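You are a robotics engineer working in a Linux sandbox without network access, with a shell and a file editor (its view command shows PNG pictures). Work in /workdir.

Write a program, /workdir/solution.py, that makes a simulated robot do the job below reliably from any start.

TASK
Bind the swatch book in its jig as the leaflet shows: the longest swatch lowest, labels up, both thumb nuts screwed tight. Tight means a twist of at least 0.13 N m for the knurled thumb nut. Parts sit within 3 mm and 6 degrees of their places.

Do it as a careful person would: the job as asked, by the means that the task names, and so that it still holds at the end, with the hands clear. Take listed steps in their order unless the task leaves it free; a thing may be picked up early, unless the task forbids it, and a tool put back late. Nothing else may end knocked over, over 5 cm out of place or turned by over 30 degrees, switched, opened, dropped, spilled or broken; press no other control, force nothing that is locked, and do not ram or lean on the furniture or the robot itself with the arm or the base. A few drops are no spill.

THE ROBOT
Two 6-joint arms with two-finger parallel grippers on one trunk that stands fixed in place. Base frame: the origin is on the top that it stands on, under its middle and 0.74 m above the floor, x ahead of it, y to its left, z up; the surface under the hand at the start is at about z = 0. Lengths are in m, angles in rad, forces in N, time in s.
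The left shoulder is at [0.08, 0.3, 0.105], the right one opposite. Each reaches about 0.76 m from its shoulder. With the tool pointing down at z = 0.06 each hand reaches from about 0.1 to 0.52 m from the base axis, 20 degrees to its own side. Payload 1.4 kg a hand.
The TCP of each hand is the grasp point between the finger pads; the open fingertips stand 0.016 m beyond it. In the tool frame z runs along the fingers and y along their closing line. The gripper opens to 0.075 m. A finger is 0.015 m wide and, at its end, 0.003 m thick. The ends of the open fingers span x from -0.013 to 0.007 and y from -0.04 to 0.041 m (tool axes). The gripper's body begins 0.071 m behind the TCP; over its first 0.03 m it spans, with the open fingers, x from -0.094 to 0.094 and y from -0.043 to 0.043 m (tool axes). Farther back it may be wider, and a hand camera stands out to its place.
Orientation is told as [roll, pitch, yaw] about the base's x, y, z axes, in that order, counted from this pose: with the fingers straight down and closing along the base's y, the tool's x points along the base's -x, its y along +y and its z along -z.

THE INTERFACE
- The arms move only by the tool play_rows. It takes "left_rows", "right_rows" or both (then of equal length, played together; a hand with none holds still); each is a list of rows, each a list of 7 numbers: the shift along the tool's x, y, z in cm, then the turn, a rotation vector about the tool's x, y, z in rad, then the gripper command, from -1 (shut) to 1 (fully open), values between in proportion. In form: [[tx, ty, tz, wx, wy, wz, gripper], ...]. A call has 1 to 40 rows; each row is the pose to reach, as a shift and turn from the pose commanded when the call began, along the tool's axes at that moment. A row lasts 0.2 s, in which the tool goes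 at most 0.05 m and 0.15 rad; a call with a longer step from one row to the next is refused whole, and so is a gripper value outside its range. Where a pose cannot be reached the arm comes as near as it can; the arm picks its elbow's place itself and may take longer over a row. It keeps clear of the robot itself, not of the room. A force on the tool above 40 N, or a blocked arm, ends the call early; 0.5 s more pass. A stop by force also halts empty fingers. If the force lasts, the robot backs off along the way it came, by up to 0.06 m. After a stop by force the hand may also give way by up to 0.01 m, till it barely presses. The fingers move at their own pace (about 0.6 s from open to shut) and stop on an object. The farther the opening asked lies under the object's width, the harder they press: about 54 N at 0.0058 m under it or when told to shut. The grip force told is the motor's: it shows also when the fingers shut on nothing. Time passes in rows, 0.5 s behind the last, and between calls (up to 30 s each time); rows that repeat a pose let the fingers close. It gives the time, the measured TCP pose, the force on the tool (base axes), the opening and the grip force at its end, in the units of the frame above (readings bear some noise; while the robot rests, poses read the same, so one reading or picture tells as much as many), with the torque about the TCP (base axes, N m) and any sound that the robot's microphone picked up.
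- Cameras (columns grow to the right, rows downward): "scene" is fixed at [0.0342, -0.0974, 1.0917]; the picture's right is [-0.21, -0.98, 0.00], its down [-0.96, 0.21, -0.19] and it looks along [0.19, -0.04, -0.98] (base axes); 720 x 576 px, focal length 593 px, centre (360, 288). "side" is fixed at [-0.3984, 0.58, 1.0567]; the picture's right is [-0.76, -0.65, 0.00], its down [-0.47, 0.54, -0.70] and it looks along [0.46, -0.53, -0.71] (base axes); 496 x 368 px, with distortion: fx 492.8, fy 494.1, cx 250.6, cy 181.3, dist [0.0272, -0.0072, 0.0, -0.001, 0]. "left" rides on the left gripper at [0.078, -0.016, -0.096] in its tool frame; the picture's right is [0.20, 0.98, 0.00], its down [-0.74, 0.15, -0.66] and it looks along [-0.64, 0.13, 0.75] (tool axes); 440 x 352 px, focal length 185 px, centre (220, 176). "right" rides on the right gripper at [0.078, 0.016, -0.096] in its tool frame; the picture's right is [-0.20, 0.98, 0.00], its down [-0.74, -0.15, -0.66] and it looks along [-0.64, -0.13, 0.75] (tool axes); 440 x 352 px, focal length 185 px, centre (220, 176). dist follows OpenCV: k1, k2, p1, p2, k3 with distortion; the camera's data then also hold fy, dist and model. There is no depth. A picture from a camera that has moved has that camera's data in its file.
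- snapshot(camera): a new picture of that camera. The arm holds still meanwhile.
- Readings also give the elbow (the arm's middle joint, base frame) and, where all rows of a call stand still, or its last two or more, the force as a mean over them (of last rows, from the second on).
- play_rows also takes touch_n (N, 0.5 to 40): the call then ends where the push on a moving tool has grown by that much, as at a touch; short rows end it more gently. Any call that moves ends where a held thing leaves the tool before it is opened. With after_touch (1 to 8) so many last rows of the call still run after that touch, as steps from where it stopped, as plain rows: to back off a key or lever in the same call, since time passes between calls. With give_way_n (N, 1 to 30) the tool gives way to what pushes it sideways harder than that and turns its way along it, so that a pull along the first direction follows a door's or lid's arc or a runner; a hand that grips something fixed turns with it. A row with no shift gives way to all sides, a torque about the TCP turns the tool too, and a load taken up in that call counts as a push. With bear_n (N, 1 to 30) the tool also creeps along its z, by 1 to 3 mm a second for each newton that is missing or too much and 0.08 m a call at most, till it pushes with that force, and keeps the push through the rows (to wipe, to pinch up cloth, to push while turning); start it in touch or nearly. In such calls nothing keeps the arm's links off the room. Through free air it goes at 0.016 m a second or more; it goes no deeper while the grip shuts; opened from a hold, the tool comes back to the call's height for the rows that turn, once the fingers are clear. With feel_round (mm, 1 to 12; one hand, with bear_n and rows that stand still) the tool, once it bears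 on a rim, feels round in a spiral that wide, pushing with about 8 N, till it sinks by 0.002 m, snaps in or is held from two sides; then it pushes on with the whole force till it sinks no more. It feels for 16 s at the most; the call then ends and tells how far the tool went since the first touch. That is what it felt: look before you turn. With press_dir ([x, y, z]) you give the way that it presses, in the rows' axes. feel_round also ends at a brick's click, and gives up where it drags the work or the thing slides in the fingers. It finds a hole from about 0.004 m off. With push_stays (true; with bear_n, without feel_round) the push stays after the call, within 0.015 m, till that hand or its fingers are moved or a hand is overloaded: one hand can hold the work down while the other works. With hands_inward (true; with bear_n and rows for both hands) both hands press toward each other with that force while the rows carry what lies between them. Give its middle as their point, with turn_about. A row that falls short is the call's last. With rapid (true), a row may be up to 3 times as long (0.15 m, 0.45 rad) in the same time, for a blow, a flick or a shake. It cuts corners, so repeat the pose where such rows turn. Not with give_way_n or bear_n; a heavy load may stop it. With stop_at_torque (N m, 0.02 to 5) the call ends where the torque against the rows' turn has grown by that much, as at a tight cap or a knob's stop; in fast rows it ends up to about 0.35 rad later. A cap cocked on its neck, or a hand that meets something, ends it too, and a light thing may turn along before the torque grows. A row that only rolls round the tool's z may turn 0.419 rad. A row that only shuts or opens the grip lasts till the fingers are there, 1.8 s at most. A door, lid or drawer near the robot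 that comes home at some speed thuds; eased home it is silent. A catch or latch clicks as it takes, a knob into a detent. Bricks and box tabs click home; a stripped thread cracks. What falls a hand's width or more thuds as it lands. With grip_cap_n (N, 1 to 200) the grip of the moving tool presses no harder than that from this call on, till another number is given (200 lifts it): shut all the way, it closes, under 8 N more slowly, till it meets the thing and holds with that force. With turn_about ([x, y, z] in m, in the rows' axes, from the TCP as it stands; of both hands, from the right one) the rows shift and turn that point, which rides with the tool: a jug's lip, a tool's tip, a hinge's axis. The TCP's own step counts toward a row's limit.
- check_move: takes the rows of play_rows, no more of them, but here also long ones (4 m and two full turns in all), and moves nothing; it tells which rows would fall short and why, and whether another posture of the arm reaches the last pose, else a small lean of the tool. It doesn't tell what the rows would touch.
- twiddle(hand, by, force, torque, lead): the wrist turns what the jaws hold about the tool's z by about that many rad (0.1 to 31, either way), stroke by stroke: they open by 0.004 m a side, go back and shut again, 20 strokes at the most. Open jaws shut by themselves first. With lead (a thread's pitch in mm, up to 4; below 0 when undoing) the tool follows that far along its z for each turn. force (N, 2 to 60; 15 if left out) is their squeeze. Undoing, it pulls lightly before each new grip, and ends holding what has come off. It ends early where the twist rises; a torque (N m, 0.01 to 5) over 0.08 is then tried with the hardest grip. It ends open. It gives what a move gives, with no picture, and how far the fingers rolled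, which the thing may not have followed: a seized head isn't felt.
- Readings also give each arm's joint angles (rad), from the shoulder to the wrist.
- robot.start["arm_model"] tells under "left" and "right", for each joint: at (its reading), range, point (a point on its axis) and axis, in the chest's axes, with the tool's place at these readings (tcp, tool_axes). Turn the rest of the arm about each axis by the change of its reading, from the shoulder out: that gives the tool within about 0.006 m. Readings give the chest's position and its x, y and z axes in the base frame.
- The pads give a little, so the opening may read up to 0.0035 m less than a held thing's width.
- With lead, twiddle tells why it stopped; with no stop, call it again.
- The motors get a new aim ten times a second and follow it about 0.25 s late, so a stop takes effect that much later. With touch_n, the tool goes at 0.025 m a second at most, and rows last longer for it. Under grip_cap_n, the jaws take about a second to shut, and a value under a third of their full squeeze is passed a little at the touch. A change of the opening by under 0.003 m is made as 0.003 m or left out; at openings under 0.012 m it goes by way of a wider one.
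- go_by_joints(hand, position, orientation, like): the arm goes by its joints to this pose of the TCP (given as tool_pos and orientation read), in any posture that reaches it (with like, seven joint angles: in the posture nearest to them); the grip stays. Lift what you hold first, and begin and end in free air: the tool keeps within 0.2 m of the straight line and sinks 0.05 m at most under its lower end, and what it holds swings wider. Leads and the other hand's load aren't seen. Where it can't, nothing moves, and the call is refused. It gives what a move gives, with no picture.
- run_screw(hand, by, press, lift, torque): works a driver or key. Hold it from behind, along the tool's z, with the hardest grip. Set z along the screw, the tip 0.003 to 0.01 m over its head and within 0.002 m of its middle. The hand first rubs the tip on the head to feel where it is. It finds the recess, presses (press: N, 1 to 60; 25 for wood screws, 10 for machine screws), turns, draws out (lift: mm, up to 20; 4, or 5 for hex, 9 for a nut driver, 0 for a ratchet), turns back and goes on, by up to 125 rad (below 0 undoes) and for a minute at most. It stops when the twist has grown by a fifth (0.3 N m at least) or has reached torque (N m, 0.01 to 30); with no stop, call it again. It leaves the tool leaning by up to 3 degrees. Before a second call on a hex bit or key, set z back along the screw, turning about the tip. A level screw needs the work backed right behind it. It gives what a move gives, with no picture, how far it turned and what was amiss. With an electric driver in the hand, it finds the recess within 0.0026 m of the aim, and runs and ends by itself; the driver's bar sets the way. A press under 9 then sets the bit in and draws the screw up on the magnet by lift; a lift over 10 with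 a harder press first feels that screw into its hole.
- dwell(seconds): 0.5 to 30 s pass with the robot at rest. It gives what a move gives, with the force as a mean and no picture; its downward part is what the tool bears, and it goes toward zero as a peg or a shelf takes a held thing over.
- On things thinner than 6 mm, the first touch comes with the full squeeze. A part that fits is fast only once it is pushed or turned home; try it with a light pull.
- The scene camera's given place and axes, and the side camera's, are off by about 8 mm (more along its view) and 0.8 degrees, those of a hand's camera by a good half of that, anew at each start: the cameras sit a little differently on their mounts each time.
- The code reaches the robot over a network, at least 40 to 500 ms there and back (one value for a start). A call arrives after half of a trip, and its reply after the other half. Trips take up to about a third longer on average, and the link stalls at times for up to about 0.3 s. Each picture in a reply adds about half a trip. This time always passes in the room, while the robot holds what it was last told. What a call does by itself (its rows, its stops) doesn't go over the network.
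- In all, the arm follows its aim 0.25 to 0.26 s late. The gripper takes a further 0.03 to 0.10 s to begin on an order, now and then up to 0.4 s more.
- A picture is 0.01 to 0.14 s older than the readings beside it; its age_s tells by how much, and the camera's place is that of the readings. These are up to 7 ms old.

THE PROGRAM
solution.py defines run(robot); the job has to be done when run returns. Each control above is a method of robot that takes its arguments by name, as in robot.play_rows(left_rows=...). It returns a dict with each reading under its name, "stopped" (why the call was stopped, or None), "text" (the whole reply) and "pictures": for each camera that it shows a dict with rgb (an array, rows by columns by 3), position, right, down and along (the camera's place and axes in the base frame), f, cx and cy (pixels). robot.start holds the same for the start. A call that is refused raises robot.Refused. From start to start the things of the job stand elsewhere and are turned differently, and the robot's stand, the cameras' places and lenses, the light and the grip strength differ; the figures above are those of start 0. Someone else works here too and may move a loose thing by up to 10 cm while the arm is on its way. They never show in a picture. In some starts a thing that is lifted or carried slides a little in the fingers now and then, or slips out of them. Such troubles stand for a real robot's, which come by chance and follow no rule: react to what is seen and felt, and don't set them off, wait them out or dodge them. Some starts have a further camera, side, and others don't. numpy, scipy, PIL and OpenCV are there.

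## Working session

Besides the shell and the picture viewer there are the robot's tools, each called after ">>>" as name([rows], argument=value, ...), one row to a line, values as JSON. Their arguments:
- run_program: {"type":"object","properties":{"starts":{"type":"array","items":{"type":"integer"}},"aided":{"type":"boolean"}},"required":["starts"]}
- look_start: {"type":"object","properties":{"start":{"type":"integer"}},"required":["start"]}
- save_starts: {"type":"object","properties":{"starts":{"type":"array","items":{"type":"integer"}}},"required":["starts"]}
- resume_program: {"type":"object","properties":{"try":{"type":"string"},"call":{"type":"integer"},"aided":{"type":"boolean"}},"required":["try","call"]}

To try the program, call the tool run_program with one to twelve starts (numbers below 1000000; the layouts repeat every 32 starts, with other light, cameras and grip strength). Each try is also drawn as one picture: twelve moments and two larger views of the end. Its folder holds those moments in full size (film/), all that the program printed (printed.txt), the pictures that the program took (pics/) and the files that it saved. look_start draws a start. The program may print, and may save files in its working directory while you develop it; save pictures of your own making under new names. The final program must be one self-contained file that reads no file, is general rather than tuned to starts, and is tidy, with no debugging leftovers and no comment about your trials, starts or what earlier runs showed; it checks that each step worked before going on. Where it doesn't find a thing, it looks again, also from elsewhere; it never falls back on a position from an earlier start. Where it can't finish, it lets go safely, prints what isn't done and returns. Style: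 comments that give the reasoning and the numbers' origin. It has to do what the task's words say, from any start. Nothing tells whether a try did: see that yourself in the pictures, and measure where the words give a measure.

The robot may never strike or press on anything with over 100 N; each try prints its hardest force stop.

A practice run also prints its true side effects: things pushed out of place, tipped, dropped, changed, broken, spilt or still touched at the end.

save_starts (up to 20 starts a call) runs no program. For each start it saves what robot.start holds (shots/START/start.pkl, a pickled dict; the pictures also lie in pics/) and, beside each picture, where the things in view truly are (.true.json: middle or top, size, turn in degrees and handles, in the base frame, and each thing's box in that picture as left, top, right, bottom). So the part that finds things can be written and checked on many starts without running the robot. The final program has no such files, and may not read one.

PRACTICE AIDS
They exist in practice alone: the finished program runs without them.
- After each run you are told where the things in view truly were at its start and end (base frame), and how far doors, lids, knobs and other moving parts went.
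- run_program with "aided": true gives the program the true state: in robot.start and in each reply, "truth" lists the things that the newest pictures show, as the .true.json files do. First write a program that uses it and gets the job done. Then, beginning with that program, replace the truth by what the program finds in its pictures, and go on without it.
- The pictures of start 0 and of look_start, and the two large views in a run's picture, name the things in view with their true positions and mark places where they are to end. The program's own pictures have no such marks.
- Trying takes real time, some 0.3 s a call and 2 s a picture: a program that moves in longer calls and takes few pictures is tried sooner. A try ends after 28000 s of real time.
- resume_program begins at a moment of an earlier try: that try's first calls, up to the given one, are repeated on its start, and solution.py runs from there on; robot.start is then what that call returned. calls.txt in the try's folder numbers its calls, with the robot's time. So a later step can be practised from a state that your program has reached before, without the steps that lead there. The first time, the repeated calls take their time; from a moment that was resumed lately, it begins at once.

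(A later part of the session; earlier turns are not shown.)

```bash
cd /workdir && cat src/job.py
```

```text
# ---------------------------------------------------------------------------------------------- the job
# In N: about half of the full grip, and ample for such light parts.
CARRY_GRIP = 25
# The fingers slip on the knurl at 0.006 to 0.009 N m for each newton of grip, so the grip limits the twist: the light
# one can't force a thread that has started badly, and the firm one gives at least twice what the task asks.
LIGHT_GRIP, FIRM_GRIP = 12, 50
# In N m: the task's twist, and that with twice the 0.04 by which the wrist's readings scatter.
TIGHT, AMPLE = 0.13, 0.21
# The thread's pitch, and how far the post's tip enters a nut before the thread takes.
PITCH, LEAD_IN = 1.0, 2.0
# The bearing at which an arm is swung back past its own side, where it hides nothing from the scene camera.
PARKED = 2.35
# How far a part is drawn over the table: enough to bring it clear of a neighbour, with room for a finger.
DRAG = 50
# Holes and jig leave about 1 mm of play all round, so tries on a lattice of 1.5 mm miss no place. The nearest come
# first, and lengthwise ones before sideways ones, as that is where the camera errs most.
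PECKS = sorted(((1.5 * i + 0.75 * (j % 2), 1.3 * j) for i in range(-3, 4) for j in range(-2, 3)),
               key=lambda peck: hypot(peck[0] - 0.1, 1.3 * peck[1] + 0.1))[:14]
# One way to pick a part up. The grasp is the tool's pose in the part's frame; obstacle is what the hand would meet.
Picking = namedtuple('Picking', 'cost arm grasp slant direct obstacle')


def grasps(part):
    """Poses of the tool in the part's frame, each with a cost: upright and between the holes is best."""
    for turn in part.turns:
        for pitch in np.radians((0, -10, 10, -20, 20, -30, 30) + ((-36, 36) if part.tip else (-42,))):
            R = rot_z(turn) @ rot_y(pitch) @ DOWN
            pad, lowest = R @ [0, 0, 12], (FINGER @ R.T)[:, 2].min()
            for rank, x in enumerate(part.grips):
                yield pose(R, (x - pad[0], -pad[1], -part.reach_below - lowest)), 4 * pitch ** 2 + 0.25 * rank


def slants(part, G):
    """The pads set a nut square to them, so the hand may come at it leaning sideways: these turns, each with a cost."""
    yield np.eye(4), 0
    for angle in (-0.2, 0.2) if part in NUTS else ():
        middle = flat(0, 0, part.thick / 2)
        yield middle @ pose(rot(angle * np.cross(G[:3, 1], [0, 0, 1]))) @ inv(middle), 1.5


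def stance(part, G):
    """How to set down a part that lies the wrong way up, so that it topples on to its usual footprint.

    It is None if the grasp G does not allow that, because the hand would meet the table."""
    points = np.vstack([at_height(part.rim, 0), at_height(part.rim, part.thick)])
    for axis in (G[:3, 1], -G[:3, 1]):
        R, way = rot(part.tip * axis), np.cross(axis, [0, 0, 1])
        foot = min(points @ R.T, key=lambda point: point[2])
        T = pose(R, way * ((points @ way).min() - foot @ way) - [0, 0, foot[2]])
        heights = apply(T @ G, np.vstack([MOTOR, gripper_points(opening_for(part))]))[:, 2]
        clear = heights.min() > 1 and heights[:len(BODY) + 1].min() > 12
        if clear and (way[0] > 0.9 or not isinstance(part, NutOnSide)):
            return T
    return None


# The grasp of a nut along its axis.
UPRIGHT = next(grasps(NUTS[0]))[0]


def turn_of(tool):
    return yaw_of(tool @ pose(DOWN))


def strain(q):
    """A cost that grows as a joint nears the end of its range, and as the elbow straightens or folds: stretched out
    the arm moves in jerks, and folded its gripper comes near its own foot."""
    return 4 * max(0.25 - margin(q), 0) + 6 * max(-0.72 - q[2], 0) + 4 * max(q[2] - 0.75, 0)


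def opening_for(part):
    """7.5 mm of room a side, within the gripper's 75 mm."""
    return min(part.widths[0] + 15, 75)


def holds(arm, part):
    # The pads give by up to 3.5 mm.
    return any(-4 < arm.opening - width < 2 for width in part.widths)


class Job:
    """Plans and does the steps, each from what the world is believed to be just then."""

    def __init__(self, robot):
        self.robot, self.belief = robot, Belief()
        self.arms = [Arm(robot, self.belief, name) for name in ('left', 'right')]
        self.overview, self.room, self.world = Overview(robot, self.belief), Room(self.belief), World(self.belief)
        self.table, self.failed, self.sweeps, self.tight = None, [], {}, {}
        self.rehearsed, self.origin, self.fallen = (None, None), None, None
        self.turned, self.free_torques, self.twists, self.hindered = 0.0, [], [], []

    # ------------------------------------------------------------------------------------------ getting about
    def shape(self, arm, part=None, in_hand=None):
        """Points on the gripper and on what it holds, in the tool's frame."""
        if part is None and arm.held:
            part, in_hand = arm.held, self.belief['held']
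        if part is None:
            return gripper_points(arm.opening)
        return np.vstack([gripper_points(opening_for(part)), apply(in_hand, at_height(part.rim[::4], 0))])

    def reach(self, arm, T):
        q = arm.solve(T)
        if margin(q) < 0.02:
            raise Trouble(f'the {arm.name} arm cannot take up the pose')
        return q

    def travel(self, arm, q):
        """Takes the arm over everything to a place above q; the other arm goes out of the way first."""
        for other in self.arms:
            if other is not arm:
                self.park(other)
        if arm.parked:
            arm.parked = False
            arm.anchor()
            arm.go(arm.tucked(arm.q[0]), 1.5)
            arm.go(self.tucked_near(arm, q), 1.5)
        shape = self.shape(arm)
        # The posts are the tallest thing within reach, till a nut sits on one.
        floor = JIG_TOP + POST_TOP + 6 + NUTS[0].thick * (STRIP in self.world.bound) + min(2.5 * arm.doubt(q), 30)
        start, end = (self.room.lifted(arm, at, shape, floor) for at in (arm.q, q))
        if np.abs(start - arm.q).max() > 0.01:
            arm.go(self.room.lifted(arm, arm.q, shape, self.room.gap(arm, arm.q, shape)[1] + 12), 0.5, True)
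            arm.go(start)
        for stop in self.room.route(arm, start, end, shape, floor):
            arm.go(stop, 1.0 if arm.held else 1.4)

    @staticmethod
    def tucked_near(arm, q):
        # Further inwards than 0.6 rad the tucked wrist would come near the camera's pole.
        return arm.tucked(arm.side * max(arm.side * q[0], -0.6))

    def park(self, arm, bearing=PARKED):
        """Swings the arm aside, out of the scene camera's view and the other arm's way."""
        if arm.parked == bearing:
            return
        if arm.parked or JIG.name not in self.belief.mean:
            arm.anchor()
            arm.go(arm.tucked(arm.q[0]), 1.5)
        else:
            self.travel(arm, self.tucked_near(arm, arm.q))
        arm.parked = True
        arm.go(arm.tucked(arm.side * bearing), 1.5)
        if bearing == PARKED:
            arm.go(arm.polar(arm.side * bearing, 380, 160, -0.2), 1.5)
        arm.parked = bearing

    def look_round(self, eye):
        """A view of the table in which the robot itself is left out."""
        view = eye.view()
        if JIG.name in self.belief.mean:
            for hull in robot_hulls(self.arms, eye):
                view.hide(inv(eye.camera()), hull)
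        return view

    def survey(self, needed):
        """Finds the parts whose places are unknown, or at least the needed one.

        The arms hide some of the table, and from any one place a part may glint white. So the arms shift for more
        looks, and their own cameras look too. In a second round even a poor likeness is worth a visit by the hand."""
        world, scene = self.world, self.overview
        for least_score, least_shown in ((0.58, 0.7), (0.42, 0.3)):
            for bearing in (PARKED, 1.5, 0.4, -0.6):
                for arm in self.arms:
                    self.park(arm, bearing)
                if JIG.name not in self.belief.mean and not world.find_jig(scene, scene.view(), least_score):
                    continue
                view = self.look_round(scene)
                if bearing == PARKED or self.table is None:
                    self.table = Table(view, scene.camera())
                    for part in SEARCH_ORDER:
                        if part not in world.lying + world.bound:
                            world.find_on_table(scene, view, part, part.name in self.belief.mean, 0.75, 0.58)
                for eye in [scene] + self.arms * (bearing != PARKED):
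                    if needed not in world.lying:
                        world.lose(needed)
                        seen = view if eye is scene else self.look_round(eye)
                        world.find_on_table(eye, seen, needed, True, least_shown, least_score)
                if bearing == PARKED and needed.name in world.last:
                    self.look_closely(needed, least_shown, least_score)
                if needed in world.lying:
                    return
        raise Trouble(f'the {needed.name} is nowhere to be seen')

    def look_closely(self, part, least_shown, least_score):
        """Looks by hand from up to three sides at where a missing part last was: on its edge it hardly shows from afar.

        From 95 mm back, and leaning so that its camera looks more steeply down, the hand sees some 100 mm all round."""
        if part in self.world.lying:
            return
        options, sides, shape = [], [], gripper_points(75)
        for arm in self.arms:
            for yaw in np.arange(12) * pi / 6:
                spot = flat(*self.world.last[part.name], 0, yaw)
                if self.room.allows(arm, q := arm.solve(spot @ pose(rot_y(-0.35) @ DOWN) @ flat(0, 0, -95), 1), shape):
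                    options.append((strain(q), yaw, arm, q))
        for _, yaw, arm, q in sorted(options, key=lambda option: option[0]):
            if part not in self.world.lying and len(sides) < 3 and all(abs(wrap(yaw - side)) > 1 for side in sides):
                sides.append(yaw)
                self.travel(arm, q)
                arm.open(75)
                self.world.find_on_table(arm, self.look_round(arm), part, True, least_shown, least_score)

    # ------------------------------------------------------------------------------------------ planning
    def book(self):
        return self.world.where('book')

    def sweep(self, arm, nut):
        """The first and the last turn of the widest clockwise stroke that the hand can make about the nut's post."""
        if (arm, nut) not in self.sweeps:
            turns, post = np.arange(64) * -pi / 32, self.world.post(nut)
            qs = [arm.solve(self.book() @ flat(*post, POST_TOP - 3, turn) @ UPRIGHT, 1) for turn in turns]
            free = [self.room.allows(arm, q, gripper_points(40), 0.07) for q in qs]
            runs = [(next(n for n in range(64) if not free[(k + n) % 64]), turns[k]) for k in range(64)]
            count, first = max(runs)
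            self.sweeps[arm, nut] = first, first - max(count - 1, 0) * pi / 32
        return self.sweeps[arm, nut]

    def span(self, arm, nut):
        first, last = self.sweep(arm, nut)
        return first - last

    def binding(self, arm, part, G):
        """The cost of binding the part from the grasp G, and its pose over the book; None if it can't be done.

        For a part that lies the wrong way up it is the cost of tipping it over."""
        if part.tip:
            T = stance(part, G)
            return None if T is None else (1 + 2 * (T @ G)[2, 2], T)
        if part in NUTS:
            if G[2, 2] > -cos(0.08) or self.span(arm, part) < 0.7:
                return None
            place = flat(*self.world.post(part), POST_TOP, self.sweep(arm, part)[0] - turn_of(G))
            return 0.4 * (4.2 - self.span(arm, part)), place
        # The domed pin begins to guide the board a little above the fences.
        place = flat(0, 0, FENCE + 1.2 if part is BOARD else POST_TOP)
        qs = [arm.solve(self.book() @ T @ G, 1) for T in (place, flat(0, 0, self.world.level()))]
        # With the elbow nearly straight the arm can't land a part to a millimetre: the other arm has to take it on.
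        if all(self.room.allows(arm, q, self.shape(arm, part, inv(G))) for q in qs) and qs[0][2] > -0.78:
            return max(map(strain, qs)), place
        return None

    def pickings(self, part):
        """The ways to pick the part up, best first. A direct one needs no second grasp on the way to the book.

        In the costs, 1 is a hand that leans by 30 degrees, 3 a second grasp and 20 something to be cleared first."""
        options, lies, fingers = [], self.belief[part.name], gripper_points(opening_for(part))
        for arm in () if part.steep(lies) else self.arms:
            spare = 0.06 + 0.4 * min(arm.unsure(), 0.15)
            for G, lean in grasps(part):
                for slant, cost in slants(part, G):
                    q = arm.solve(lies @ slant @ G, 1)
                    if margin(q) < spare or margin(above := arm.sunk(q, -35)) < 0.02:
                        continue
                    gap = min(self.room.gap(arm, at, fingers)[0] for at in (q, above))
                    if gap < 0:
                        continue
                    points = apply(lies @ slant @ G, fingers)
                    obstacle = self.world.in_the_way(part, points)
                    binding = self.binding(arm, part, G)
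                    cost += lean + strain(q) + (lean + binding[0] if binding else 3 + 3 * bool(part.tip))
                    cost += 20 * bool(obstacle) + 5 * (obstacle is JIG) + 0.1 * bool(arm.parked)
                    # A pose without the usual clearance is a last resort.
                    cost += (gap < CLEARANCE) * (22 - 0.3 * gap)
                    # Beside a part on the table the fingertips may land on a rest.
                    low = points[points[:, 2] < REST_TOP - 3]
                    cost += 3 * self.table.at(self.table.coloured, low).mean() if len(low) else 0
                    # After a failure, another posture and another place for the fingertips are preferred.
                    for other, r, tips in self.failed:
                        cost += 1.5 * (other is arm) * np.exp(-(np.abs(q - r).max() / 0.3) ** 2)
                        cost += 1.5 * np.exp(-(np.linalg.norm(points[len(BODY)] - tips, axis=1).min() / 10) ** 2)
                    options.append(Picking(cost, arm, G, slant, bool(binding), obstacle))
        return sorted(options, key=lambda option: option.cost)

    def free_spot(self, arm, part, G, standing):
        """A bare place on the table to set the part down in this stance, from which one of the arms can take it on."""
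        after = part if part.tip and standing[2, 2] == 1 else part.upright
        ends = [(2 * cost + binding[0], other, H) for other in self.arms for H, cost in grasps(after)
                if (binding := self.binding(other, after, H))]
        ends = sorted(ends, key=lambda end: end[0])[:24]
< truncated lines 282-581 >
...etre.
            self.over_book(arm, flat(peck[0] + 0.5, peck[1], 0) @ place, gap)
            for push in (7, 10.5):
                self.sink(arm, self.book() @ place, self.belief['held'], push)
                if arm.held is BOARD or not inside():
                    arm.shake()
                if inside():
                    break
            self.look_at_held(arm)
            # It may still creep in while the picture is taken.
            arm.play([arm.aim])
            if inside():
                return
            note('MISS', arm.held.name, *peck, level=0)  # dev
            self.sink(arm, self.book() @ place, self.belief['held'], -gap)
        raise Trouble(f'the {arm.held.name} does not go in')

    def put_in(self, arm, place):
        """Threads the held part on, takes it down to the book, lets go and checks that it lies there."""
        part = arm.held
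        self.enter(arm, place)
        held, end = self.belief['held'], self.release_height()
        self.straight(arm, self.book() @ flat(0, 0, end) @ inv(held), 0.4)
        note('PUT', part.name, difference(self.in_book(arm), flat(0, 0, end)) * [1, 1, 1, 100, 100, 100], level=0)  # dev
        self.let_go(arm)
        self.straight(arm, raised(arm.tool(), 12), 0.5)
        if not self.accept(arm, self.look_at_book(arm, place @ inv(held)), part):
            raise Trouble(f'the {part.name} is not to be seen in its place')

    def accept(self, arm, view, part):
        """Counts the part as bound if the hand sees it in its place."""
        if not self.world.see_in_place(arm, view, part):
            return False
        self.world.bound.append(part)
        self.fallen = None
        # Each part that goes on may shift the board within the jig's play.
        self.belief.restart('book', BOOK_IN_JIG, sigmas(0.6, 0.1, 0.0005, 0.004))
        self.world.see_book(arm, view)
        return True

    # ------------------------------------------------------------------------------------------ the nuts
    def swing(self, arm, nut, T, back=False, pitch=0.0):
        """Readings that take the tool from T round the nut's post to the end of its stroke, or back to its start."""
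        first, last = self.sweep(arm, nut)
        axis, middle = self.book() @ flat(*self.world.post(nut), 0), (first + last) / 2
        angle = (first if back else last) - middle - wrap(turn_of(inv(axis) @ T) - middle)
        return np.array([self.reach(arm, axis @ flat(0, 0, pitch * turn / (2 * pi), turn) @ inv(axis) @ T)
                         for turn in np.linspace(0, angle, int(abs(angle) / 0.1) + 4)])

    def stroke(self, arm, nut, halts=3):
        """Turns the gripped nut through one stroke, bearing on it by 4 mm; yields the wrist's torque at each halt.

        The tool lies 44 mm beside the wrist's axis, so all six joints take part."""
        path = self.swing(arm, nut, raised(arm.tool(), -4), pitch=PITCH)
        for rows in np.array_split(np.arange(len(path) - 1), min(halts, len(path) - 1)):
            self.turned += max(self.span(arm, nut), 0.5) / halts
            arm.follow(path[rows[0]:rows[-1] + 2])
            note('  stroke', arm.reply[arm.name + '_wrist_torque'][2], arm.opening, arm.reply[arm.name + '_grasp_force'], (inv(self.book() @ flat(*self.world.post(nut), 0)) @ arm.tool() @ inv(UPRIGHT))[:3, 3])  # dev
            yield arm.reply[arm.name + '_wrist_torque'][2]

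    def firm_stroke(self, arm, nut):
        """Notes the twist every 0.7 rad, and ends once it is ample: a seated nut would work out of slipping pads."""
        self.twists.append([])
        for torque in self.stroke(arm, nut, max(round(self.span(arm, nut) / 0.7), 3)):
            # What the wrist reads while the nut runs free is its own friction.
            self.twists[-1].append(torque - np.median(self.free_torques))
            if self.twists[-1][-1] > AMPLE:
                break

    def start_nut(self, arm, place):
        """Sets the nut on its post and turns it till the thread has taken.

        The tip enters it by only 2 mm, about as much as heights err by. So the nut first touches the tip with its
        rim, and then has to come to rest lower than that."""
        def set_down(x, y):
            self.over_book(arm, flat(x, y, 0) @ place, 6.5)
            self.sink(arm, self.book() @ place, self.belief['held'], 7)

        def resting():
            self.look_at_held(arm)
            arm.play([arm.aim])
            return arm.q, arm.lean, inv(self.belief[arm.mount]) @ self.belief['held']

        def height(q, lean, seen):
            return (arm.tool(q, lean) @ self.belief[arm.mount] @ seen)[2, 3]

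        nut, tool = arm.held, place @ inv(self.belief['held'])
        self.travel(arm, self.reach(arm, self.book() @ tool))
        set_down(*6.5 * tool[:2, 1])
        on_top = resting()
        note('  on top', difference(self.in_book(arm), place)[:3])  # dev
        for peck in PECKS:
            self.sink(arm, self.book() @ place, self.belief['held'], -6.5)
            set_down(*peck)
            note('  set', difference(self.in_book(arm), place)[:3])  # dev
            arm.shake()
            depth = height(*on_top) - height(*resting())
            note('PUT' if depth > 0.75 else 'MISS', nut.name, *peck, depth, difference(self.in_book(arm), place)[:3], level=0)  # dev
            if depth > 0.75 and hypot(*difference(self.in_book(arm), place)[:2]) < 5:
                arm.shut(LIGHT_GRIP)
                self.turned, self.twists = 0.0, []
                self.free_torques = list(self.stroke(arm, nut))
                self.let_go(arm)
                self.world.bound.append(nut)
                self.fallen = None
                return
        self.sink(arm, self.book() @ place, self.belief['held'], -6.5)
        raise Trouble(f'the {nut.name} does not go on its post')

    def round_nut(self, arm, nut, end):
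        """The tool's pose round the nut at the start (0) or the end (1) of a stroke.

        While the nut is high the fingertips keep further off the strip, but would still hold it if it were down."""
        height = self.world.level() + 0.5 + 3 * max(1 - self.run_down(), 0)
        return self.book() @ flat(*self.world.post(nut), height, self.sweep(arm, nut)[end]) @ UPRIGHT

    def run_down(self):
        """How far the nut has been turned, as a share of what brings it down on the strip."""
        return self.turned / (2 * pi) * PITCH / (POST_TOP - LEAD_IN - self.world.level())

    def grip_on_post(self, nut, force):
        """Takes a new grip at the start of a stroke; gives the arm, or None if the fingers find no nut there."""
        arm = max(self.arms, key=lambda arm: self.span(arm, nut) - 1.5 * bool(arm.parked))
        if np.abs(difference(arm.tool(), self.round_nut(arm, nut, 1)) / sigmas(8, 10, 0.2, 0.4)).max() > 1:
            self.world.see_book(arm, self.look_from_above(arm, inv(self.book()) @ self.round_nut(arm, nut, 1)))
            arm.open(opening_for(nut) + 3)
            self.straight(arm, self.round_nut(arm, nut, 1), 0.5)
        arm.follow(self.swing(arm, nut, self.round_nut(arm, nut, 1), back=True))
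        self.world.see_book(arm, arm.view())
        for _ in range(3):
            if np.abs(difference(arm.tool(), self.round_nut(arm, nut, 0))[:3]).max() > 1.5:
                arm.go(self.reach(arm, self.round_nut(arm, nut, 0)), 0.6)
        arm.shut(force)
        return arm if holds(arm, nut) else None

    def tighten(self, nut):
        """Runs the nut down with a light grip, then turns on with a firm one till the twist is there twice in a row."""
        arm = None
        while self.run_down() < 3:
            firm = self.run_down() > 0.85
            arm = self.grip_on_post(nut, FIRM_GRIP if firm else LIGHT_GRIP)
            if arm is None:
                break
            if firm:
                self.firm_stroke(arm, nut)
            else:
                self.free_torques += self.stroke(arm, nut)
            note('TURN', nut.name, 'turned', self.turned, 'firm', firm, 'twist', self.twists[-1] if firm else np.array(self.free_torques[-3:]) - np.median(self.free_torques), level=0)  # dev
            arm.go(arm.q, 1.0, True)
            arm.open(opening_for(nut) + 3)
            # A twist nearer the mark has to be there more often.
            twists = [0] + [max(readings) for readings in self.twists if readings]
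            if min(twists[-2:]) > AMPLE or min(twists[-5:]) > TIGHT + 0.03:
                self.tight[nut.name] = min(twists[-2:])
                return
        self.world.bound.remove(nut)
        self.fallen = nut if arm is None else None
        raise Trouble(f'the {nut.name} is not on its thread')

    # ------------------------------------------------------------------------------------------ the steps
    def advance(self, wanted):
        """One pick and place towards binding a part: it goes into the book or nearer, or something goes aside."""
        world, self.sweeps = self.world, {}
        if wanted in world.bound:
            return self.tighten(wanted)
        if wanted not in world.lying and wanted is self.fallen and self.came_home(wanted):
            return None
        # A part whose place is unknown may lie in the jig or on the wanted one.
        for part in [wanted] + world.strays:
            if part not in world.lying + world.bound:
                self.survey(part)
        part = world.as_it_lies(world.lies_on(wanted) or world.lies_on(JIG) or wanted)
        if part is STRIP and part in self.hindered:
            part = STRIP.by_ends()
        options = self.pickings(part)
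        if options and options[0].obstacle in world.lying and world.lies_on(options[0].obstacle) != part:
            part = options[0].obstacle
            options = self.pickings(part)
        if not options or self.hindered.count(part) >= (1 if options[0].obstacle else 2) + (part == STRIP):
            return self.drag(part)
        if part is not wanted or not options[0].direct:
            return self.put_aside(part, options)
        arm, G = options[0].arm, options[0].grasp
        note('PICK', part.name, arm.name, 'cost', options[0][0], 'G', G[0, 3], np.degrees(asin(-G[0, 2])), 'flip', G[0, 0] > 0, level=0)  # dev
        place = self.binding(arm, part, G)[1]
        if part in NUTS:
            # Looks from both ends of the stroke teach the wrist's errors, which would make the hand wobble.
            self.rehearse(arm, flat(*place[:3, 3], self.sweep(arm, part)[1]) @ UPRIGHT)
            self.sweeps = {}
            place = flat(*place[:3, 3], self.sweep(arm, part)[0] - turn_of(G))
        self.rehearse(arm, place @ G)
        self.pick(part, options[0])
        return (self.start_nut if part in NUTS else self.put_in)(arm, place)

    def came_home(self, part):
        """What has left the hand over the book may have come to its place all the same. For a nut the fingers feel."""
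        arm, T = self.rehearsed
        if part not in NUTS:
            return arm is not None and self.accept(arm, self.look_from_above(arm, T), part)
        if self.grip_on_post(part, LIGHT_GRIP):
            self.world.bound.append(part)
            self.turned, self.twists = 0.0, []
        self.empty_hands()
        return part in self.world.bound

    def put_aside(self, part, options):
        """Lays the part down on the bare table. If it lies the wrong way up and the grasp allows, it is tipped over."""
        self.survey(part)
        for way in options[:8]:
            standing = stance(part, way.grasp) if part.tip and way.direct else np.eye(4)
            if (spot := self.free_spot(way.arm, part, way.grasp, standing)) is not None:
                G = way.grasp; note('PICK', part.name, way.arm.name, 'cost', way.cost, 'G', G[0, 3], np.degrees(acos(-G[2, 2])), 'slant', way.slant[2, 2] < 1, 'tip', standing[2, 2] < 1, 'spot', np.r_[spot[:2, 3], yaw_of(spot)], level=0)  # dev
                self.pick(part, way)
                self.lay_down(way.arm, spot, standing)
                self.failed.clear()
                return
        self.give_up(part, f'there is no room to lay down the {part.name}')

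    def empty_hands(self):
        """After a trouble, a part that is still held and not yet on the posts goes back to where it came from."""
        for arm in self.arms:
            with suppress(Trouble):
                if arm.held:
                    arm.shut(CARRY_GRIP)
                    home = self.world.post(arm.held) if arm.held in NUTS else (0, 0)
                    x, y, z = self.in_book(arm)[:3, 3] - [*home, 0]
                    if holds(arm, arm.held) and (hypot(x, y) > 5 or z > (FENCE if arm.held is BOARD else POST_TOP)):
                        self.lay_down(arm, self.origin, np.eye(4))
            with suppress(Trouble):
                if arm.held:
                    self.let_go(arm)
                elif arm.grip < -0.9:
                    arm.open(arm.opening + 15)

    def prepare(self):
        """Sets the hand cameras' white balance from their first pictures of the table, and finds their mounts."""
        for arm in self.arms:
            View(self.robot.start['pictures'][arm.name], arm.greys)
        for arm in self.arms:
            self.park(arm)
            arm.find_fingers()

    def done(self, part):
        return part.name in self.tight if part in NUTS else part in self.world.bound

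    def work(self):
        """Does the steps in the leaflet's order; returns the last trouble if one can't be done."""
        for part in [BOARD] + STACK + NUTS:
            if not self.done(part): checkpoint(self, part)  # dev
            # A part takes one to three moves; the limits only end a job that gets nowhere.
            troubles = []
            for _ in range(60):
                if self.done(part) or len(troubles) == 30:
                    break
                try:
                    self.advance(part)
                except (Trouble, np.linalg.LinAlgError) as trouble:
                    note('TROUBLE', trouble, level=0)  # dev
                    troubles.append(trouble)
                    self.empty_hands()
                    checkpoint(self, f't{len(CALLS)}')  # dev
            if not self.done(part):
                return troubles[-1] if troubles else f'the {part.name} cannot be brought to the book'
            self.failed.clear()
        return None


def run(robot):
    """Does the job, draws both arms back and tells how it ended."""
    job = Job(robot)
    with suppress(Trouble):
        job.prepare()
    trouble = job.work()
    for arm in job.arms:
        with suppress(Trouble):
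            job.park(arm)
    if trouble:
        left = ', '.join(part.name for part in [BOARD] + STACK + NUTS if not job.done(part))
        print(f'Not finished, because {trouble}. Still to be bound or tightened: {left}.')
    else:
        twists = ' and '.join(f'{twist:.2f}' for twist in job.tight.values())
        print(f'The book is bound, and the thumb nuts are tight with {twists} N m.')
```

```bash
cd /workdir && sed -n 280,585p src/job.py
```

```text
                if (binding := self.binding(other, after, H))]
        ends = sorted(ends, key=lambda end: end[0])[:24]
        hand = apply(standing @ G, gripper_points(opening_for(part)))
        body = hand[:len(BODY)]
        outline = at_height(np.vstack([part.rim[::2, :2], part.face, body[body[:, 2] < 25, :2]]), 0)
        middles, options = grid(np.arange(120, 520, 20), np.arange(-560, 561, 20)), []
        known = [(other, self.belief[other.name]) for other in self.world.lying + [JIG] if other != part]
        for yaw in np.arange(24) * pi / 12:
            points = (outline @ rot_z(yaw).T)[None] + at_height(middles, 0)[:, None]
            room = self.table.at(self.table.distance, points).min(1)
            for other, T in known:
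                room[other.covers(T, points.reshape(-1, 3), 14).reshape(len(middles), -1).any(1)] = 0
            for middle, free in zip(middles[room > 12], room[room > 12]):
                T = flat(*middle, 0, yaw)
                q = arm.solve(T @ standing @ G, 0)
                if margin(q) > 0.08:
                    # A part that is to topple needs more room round it.
                    cost = strain(q) + (24 if part.tip else 8) / free
                    cost += np.linalg.norm(middle - self.book()[:2, 3]) / 600
                    options += [(cost + end + strain(r), T, q, other, r) for end, other, H in ends
                                if margin(r := other.solve(T @ H, 0)) > 0.08]
        for _, T, q, other, r in sorted(options, key=lambda option: option[0])[:3000]:
            if (self.room.allows(arm, q, self.shape(arm, part, inv(G)))
                    and self.room.allows(other, r, gripper_points(75), 0.13)
                    and not self.world.in_the_way(part, apply(T, hand))):
                return T
        return None

    # ------------------------------------------------------------------------------------------ fine moves
    def approach(self, arm, goal, frame, guides, gaps, look, tolerance):
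        """Brings a frame that rides with the tool to gaps[-1] over its goal, so that the shoulder alone can land it.

        The big joints stick and then jump by millimetres. So the wrist takes out the last error, and the landing
        is left to one joint while friction holds the other five."""
        def miss(q):
            lean = np.where(SHOULDER, 1, arm.lean)
            for _ in range(3):
                off = apply(inv(goal()) @ arm.tool(q, lean) @ frame(), guides) - guides
                q = arm.sunk(q, off[:, 2].mean())
            return off[:, :2].ravel()

        def step_to(gap):
            arm.go(arm.sunk(self.reach(arm, goal() @ inv(frame())), -gap), 0.6)

        for gap in gaps:
            step_to(gap)
            look()
        for _ in range(3):
            moved_by = np.abs(miss(arm.q)).max()
            for _ in range(10):
                error, height = miss(arm.q), self.height(arm, goal(), frame())
                note('  trim', error, 'h', height)  # dev
                if height < gaps[-1] - 4.5:
                    self.sink(arm, goal(), frame(), -gaps[-1])
                    continue
                if np.abs(error).max() < tolerance:
                    break
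                slope = np.array([miss(arm.q + 0.01 * way) - error for way in np.eye(6)[3:]]).T / 0.01
                step = np.linalg.solve(slope.T @ slope + 20 * np.eye(3), -slope.T @ error)
                if np.abs(step[:2]).max() > 0.025 or height > 2 * gaps[-1]:
                    step_to(gaps[-1])
                    continue
                wanted = np.abs(step) * np.abs(slope).max(0) > 0.45 * tolerance
                step += arm.backlash()[3:] * (np.sign(step) - arm.lean[3:])
                arm.nudge(np.r_[0, 0, 0, wanted * np.clip(step, -0.016, 0.016)])
            if moved_by < max(tolerance, 1.2):
                break
            look()
        if np.abs(miss(arm.q)).max() > 4:
            raise Trouble(f'the {arm.name} arm does not come to rest where it should')

    @staticmethod
    def height(arm, goal, frame):
        return (inv(goal) @ arm.tool() @ frame)[2, 3]

    def sink(self, arm, goal, frame, depth):
        """Lowers the frame by the shoulder to depth under its goal; tells how far it fell short. The arm gives
        about 0.6 N a millimetre, so meeting something on the way is gentle."""
        drop = self.height(arm, goal, frame) + depth
        arm.go(arm.sunk(arm.q, drop), 0.3, drop > 0)
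        return self.height(arm, goal, frame) + depth

    def straight(self, arm, T, pace):
        """Moves the tool along a straight line."""
        now = arm.tool()
        arm.go(self.reach(arm, T), pace, True, self.reach(arm, moved(now, difference(T, now) / 2)))

    # ------------------------------------------------------------------------------------------ handling
    def pick(self, part, way):
        """Comes down on the part with three looks on the way, grips it and checks that it is in the fingers."""
        arm, G, fingers = way.arm, way.slant @ way.grasp, gripper_points(opening_for(part))
        pad = flat(*(G @ [0, 0, 12, 1])[:2], 0)
        frame = inv(G) @ pad

        def goal():
            return self.belief[part.name] @ pad

        def look():
            self.world.see_lying(arm, part)

        # Till this way of picking has worked, it counts as one that failed.
        T, tips = self.belief[part.name] @ G, Fingers(opening_for(part)).both(FINGER[0])
        self.failed.append((arm, self.reach(arm, T), apply(T, tips)))
        self.travel(arm, self.failed[-1][1])
        arm.open(opening_for(part))
        look()
        if self.world.in_the_way(part, apply(self.belief[part.name] @ G, fingers)):
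            self.give_up(part, f'there is no room for the fingers beside the {part.name}')
        guides = np.zeros((1, 3)) if part in NUTS else at_height(HOLES, 0)
        self.approach(arm, goal, lambda: frame, guides, (part.thick + 28, part.thick + 8), look, 1.2)
        short = self.sink(arm, goal(), frame, 0)
        if short > 1:
            short = self.sink(arm, goal(), frame, short) - short
        note('  down, short', short)  # dev
        # A finger that has landed on a rest's low plate slides off it as the fingers close.
        if short > (4 if part in NUTS else 7):
            self.give_up(part, f'the fingers meet something beside the {part.name}')
        arm.shut(CARRY_GRIP)
        note('  shut', arm.opening, arm.reply[arm.name + '_grasp_force'])  # dev
        if not holds(arm, part):
            arm.open(opening_for(part))
            self.give_up(part, f'the fingers missed the {part.name}')
        # The fingers centre the part and turn it square to them, but they leave its tilt as it is.
        held, square = inv(arm.tool()) @ self.belief[part.name] @ way.slant, way.grasp[:3, :3]
        turn = rotvec(held[:3, :3] @ square)
        held = pose(rot(turn - held[:3, 2] * (held[:3, 2] @ turn)) @ square.T, held[:3, 3] * [1, 0, 1])
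        self.belief.restart('held', held, np.array([0.8, 0.4, 0.8, 0.008, 0.02, 0.01 * part.freedom[5]]))
        arm.held, self.origin = part, self.belief[part.name]
        self.world.take(part)
        self.hindered.clear()
        # The fingers hide much of a nut that they hold askew, and a part that is only moved aside needs no exact pose.
        if not self.world.see_held(arm, arm.view()) and way.direct and not part.tip:
            raise Trouble(f'the {part.name} is not to be seen in the fingers')

    def give_up(self, part, why):
        """Ends this try at a part; one that hinders the fingers again and again is dragged free."""
        self.hindered.append(part)
        raise Trouble(why)

    def pulls(self, part):
        """Where the fingertips may come down to move a part, and their level way from there; best first."""
        lies = self.belief[part.name]
        rim, middle = apply(lies, at_height(part.rim, 0)), apply(lies, [(part.x0 + part.x1) / 2, 0, part.thick])

        def bare(ways):
            return np.mean([self.table.at(self.table.distance, rim + out * ways) > 0 for out in (15, 25, 35)], axis=0)

        def both(way):
            return sorted((way, -way), key=lambda way: -bare(way).mean())

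        if not part.steep(lies):
            # A flat part is drawn by its face towards the bare table or, where all sides are alike, towards the robot.
            normals = at_height(part.rim[:, 2:], 0) @ lies[:3, :3].T
            way = (bare(normals) @ normals / len(rim) - 0.05 * middle / np.linalg.norm(middle)) * [1, 1, 0]
            way /= np.linalg.norm(way)
            return [(middle + (way - lies[:3, 2] * (lies[:3, 2] @ way)) * max(part.half - 14, 0), DRAG * way)]
        normal, top = part.normal(lies), apply(lies, part.corners())[:, 2].max()
        across = np.r_[normal[:2], 0] / hypot(*normal[:2])
        along = np.cross(across, [0, 0, 1])
        # One that stands is pushed over near its top. One that leans is pushed by its end till it is off its prop, a
        # little above its middle so that the fingertips pass over the jig. They start some 10 mm clear of it.
        over = [(np.r_[middle[:2], top] - 18 * way, 32 * way) for way in both(across)]
        upper = middle + 0.35 * (top - middle[2]) / hypot(*normal[:2]) * np.cross(along, normal)
        ends = [(upper - (np.ptp(rim @ way) / 2 + 20) * way, (20 + DRAG) * way) for way in both(along)]
        return over + ends if normal[2] < cos(radians(60)) else ends

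    def poise(self, part, spot, way):
        """The arm and the tool's pose over a spot from which the closed fingers best go this way, or None."""
        lies, fingers, options = self.belief[part.name], gripper_points(4), []
        for arm in self.arms:
            for G, cost in grasps(NUTS[0]):
                G = raised(G, NUTS[0].reach_below)
                qs = [arm.solve(flat(*spot + shift) @ G, 1) for shift in ([0, 0, 25], [0, 0, -8], way - [0, 0, 8])]
                if all(self.room.allows(arm, q, fingers) for q in qs):
                    met = [self.world.in_the_way(part, apply(G, fingers) + spot + share * way) for share in (0, 0.5, 1)]
                    # The camera should not see the part edge on.
                    sight = apply(G, self.belief[arm.mount][:3, 3]) + [0, 0, 50]
                    cost += 3 * (1 - abs(sight @ lies[:3, 2]) / np.linalg.norm(sight)) + 3 * any(met)
                    options += [] if met[0] else [(cost + max(map(strain, qs)), arm, G)]
        return min(options, key=lambda option: option[0])[1:] if options else None

    def drag(self, part):
        """Moves a part that the fingers can't get round with their closed tips, so that it comes to lie flat and free.

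        They are aimed 8 mm under their spot, and so press on a face with about 5 N."""
        self.survey(part)
        lies = self.belief[part.name]
        choices = [(*found, spot, way) for spot, way in self.pulls(part) if (found := self.poise(part, spot, way))]
        if not choices:
            self.hindered.clear()
            self.world.miss(part)
            raise Trouble(f'the {part.name} is out of reach')
        # Each try that has left it in this place passes the turn to the next best way.
        arm, G, spot, way = choices[self.world.missed_at(part, lies) % len(choices)]
        note('DRAG', part.name, arm.name, way, 'tilt', np.degrees(acos(lies[2, 2])), 'at', spot, 'tool x', G[:3, 0], 'of', len(choices), level=0)  # dev

        def goal():
            return flat(*apply(self.belief[part.name] @ inv(lies), spot))

        self.travel(arm, self.reach(arm, goal() @ G))
        arm.open(opening_for(part))
        self.world.see_lying(arm, part)
        arm.open(4)
        self.approach(arm, goal, lambda: inv(G), np.zeros((1, 3)), (20, 8), lambda: None, 2.5)
        self.sink(arm, goal(), inv(G), 8)
        before = arm.tool()
        # A face holds the fingertips up, and the path keeps them pressed on it; beside a part they are down already.
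        press = [0, 0, -8 - self.height(arm, goal(), inv(G))]
        path = [moved(before, np.r_[share * way + press, 0, 0, 0]) for share in np.linspace(0, 1, 14)]
        arm.follow(np.array([self.reach(arm, T) for T in path]))
        note('  dragged', difference(arm.tool(), before)[:3], press, arm.reply[arm.name + '_ft_force'])  # dev
        arm.go(arm.q, 1.0, True)
        self.world.miss(part, moved(self.belief[part.name], np.r_[way, 0, 0, 0]))
        self.hindered.clear()
        self.failed.clear()
        self.survey(part.upright)

    def look_at_held(self, arm):
        view = arm.view()
        if not self.world.see_held(arm, view):
            raise Trouble(f'the {arm.held.name} is not to be seen in the fingers')
        return view

    def let_go(self, arm):
        """Eases the arm first, so that it does not spring when the part is free."""
        part, arm.held = arm.held, None
        self.fallen = part
        self.world.lose(part, arm.tool() @ self.belief['held'])
        arm.go(arm.q, 1.0, True)
        arm.open(opening_for(part))

    def lay_down(self, arm, spot, standing):
        """Lowers the held part on the spot in steps of 4 mm, till the arm falls behind by as much, and lets go."""
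        part = arm.held
        self.travel(arm, self.reach(arm, spot @ standing @ inv(self.belief['held'])))
        self.world.see_held(arm, arm.view())
        frame = self.belief['held'] @ inv(standing)
        q = self.reach(arm, spot @ inv(frame))
        gap = 6 + min(2.5 * arm.doubt(q), 15)
        arm.go(arm.sunk(q, -gap), 0.6)
        for depth in np.arange(4 - gap, gap + 8, 4):
            if self.sink(arm, spot, frame, depth) > 3.5:
                break
        T = arm.tool() @ frame
        note('  laid', T[:3, 3], 'depth', depth)  # dev
        self.let_go(arm)
        unsure = sigmas(0.7 * gap, 0.5, 0.005, 0.06) * part.freedom
        self.belief.restart(part.name, pose(spot[:3, :3], (*T[:2, 3], spot[2, 3])), unsure)
        self.fallen = None
        # A part that has toppled has to be found anew.
        if standing[2, 2] == 1:
            self.world.lying.append(part if part.tip else part.upright)
            if spot[2, 3] == 0 and not part.tip:
                self.world.strays.remove(part)

    # ------------------------------------------------------------------------------------------ onto the posts
    def look_at_book(self, arm, T):
        """A held part hides the posts, so the empty hand measures them from the pose in which it will bring it."""
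        arm.go(arm.sunk(self.reach(arm, self.book() @ T), -8), 0.6)
        self.rehearsed = arm, T
        return arm.view()

    def look_from_above(self, arm, T):
        self.travel(arm, self.reach(arm, self.book() @ T))
        arm.open(75)
        return arm.view()

    def rehearse(self, arm, T):
        """Measures the book from the tool's pose T in its frame, unless the last look was from about there."""
        if self.rehearsed[0] is not arm or np.abs(difference(T, self.rehearsed[1]) / sigmas(8, 8, 0.05, 0.1)).max() > 1:
            self.world.see_book(arm, self.look_from_above(arm, T))
            self.world.see_book(arm, self.look_at_book(arm, T))

    def over_book(self, arm, place, gap):
        """Brings the held part over a place in the book's frame, to a third of the holes' play."""
        def look():
            self.world.see_book(arm, self.look_at_held(arm))

        guides = arm.held.guides
        self.approach(arm, lambda: self.book() @ place, lambda: self.belief['held'], guides, (gap,), look, 0.35)

    def in_book(self, arm):
        """The held part's pose in the book's frame."""
        return inv(self.book()) @ arm.tool() @ self.belief['held']

    def release_height(self):
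        """The held part's height when the fingertips are 1 mm over the book. It drops the last 2 or 3 mm."""
        return self.world.level() + max(-apply(inv(self.belief['held']), FINGER)[:, 2].min(), 0) + 1

    def enter(self, arm, place):
        """Gets the held part over the posts' tips, or the board into the jig. If it lands on top, it tries beside."""
        def inside():
            x, y, z = apply(self.in_book(arm), arm.held.guides).mean(0) - apply(place, arm.held.guides).mean(0)
            note('  enter', *peck, 'depth', -z, 'at', difference(self.in_book(arm), place) * [1, 1, 1, 100, 100, 100], 'F', arm.reply[arm.name + '_ft_force'])  # dev
            # A card pressed on the tips reads up to 3 mm deep, and the board with one end on a fence up to 4 mm.
            # But nothing gets deeper than to where the fingertips land.
            return -z > min(4.7, place[2, 3] - self.release_height()) and hypot(x, y) < 6

        gap = 8 if arm.held is BOARD else 6.5
        self.travel(arm, self.reach(arm, self.book() @ place @ inv(self.belief['held'])))
        for peck in PECKS:
            # As the hand bears down, its wrist gives way by half a millimetre.
            self.over_book(arm, flat(peck[0] + 0.5, peck[1], 0) @ place, gap)
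            for push in (7, 10.5):
                self.sink(arm, self.book() @ place, self.belief['held'], push)
                if arm.held is BOARD or not inside():
```

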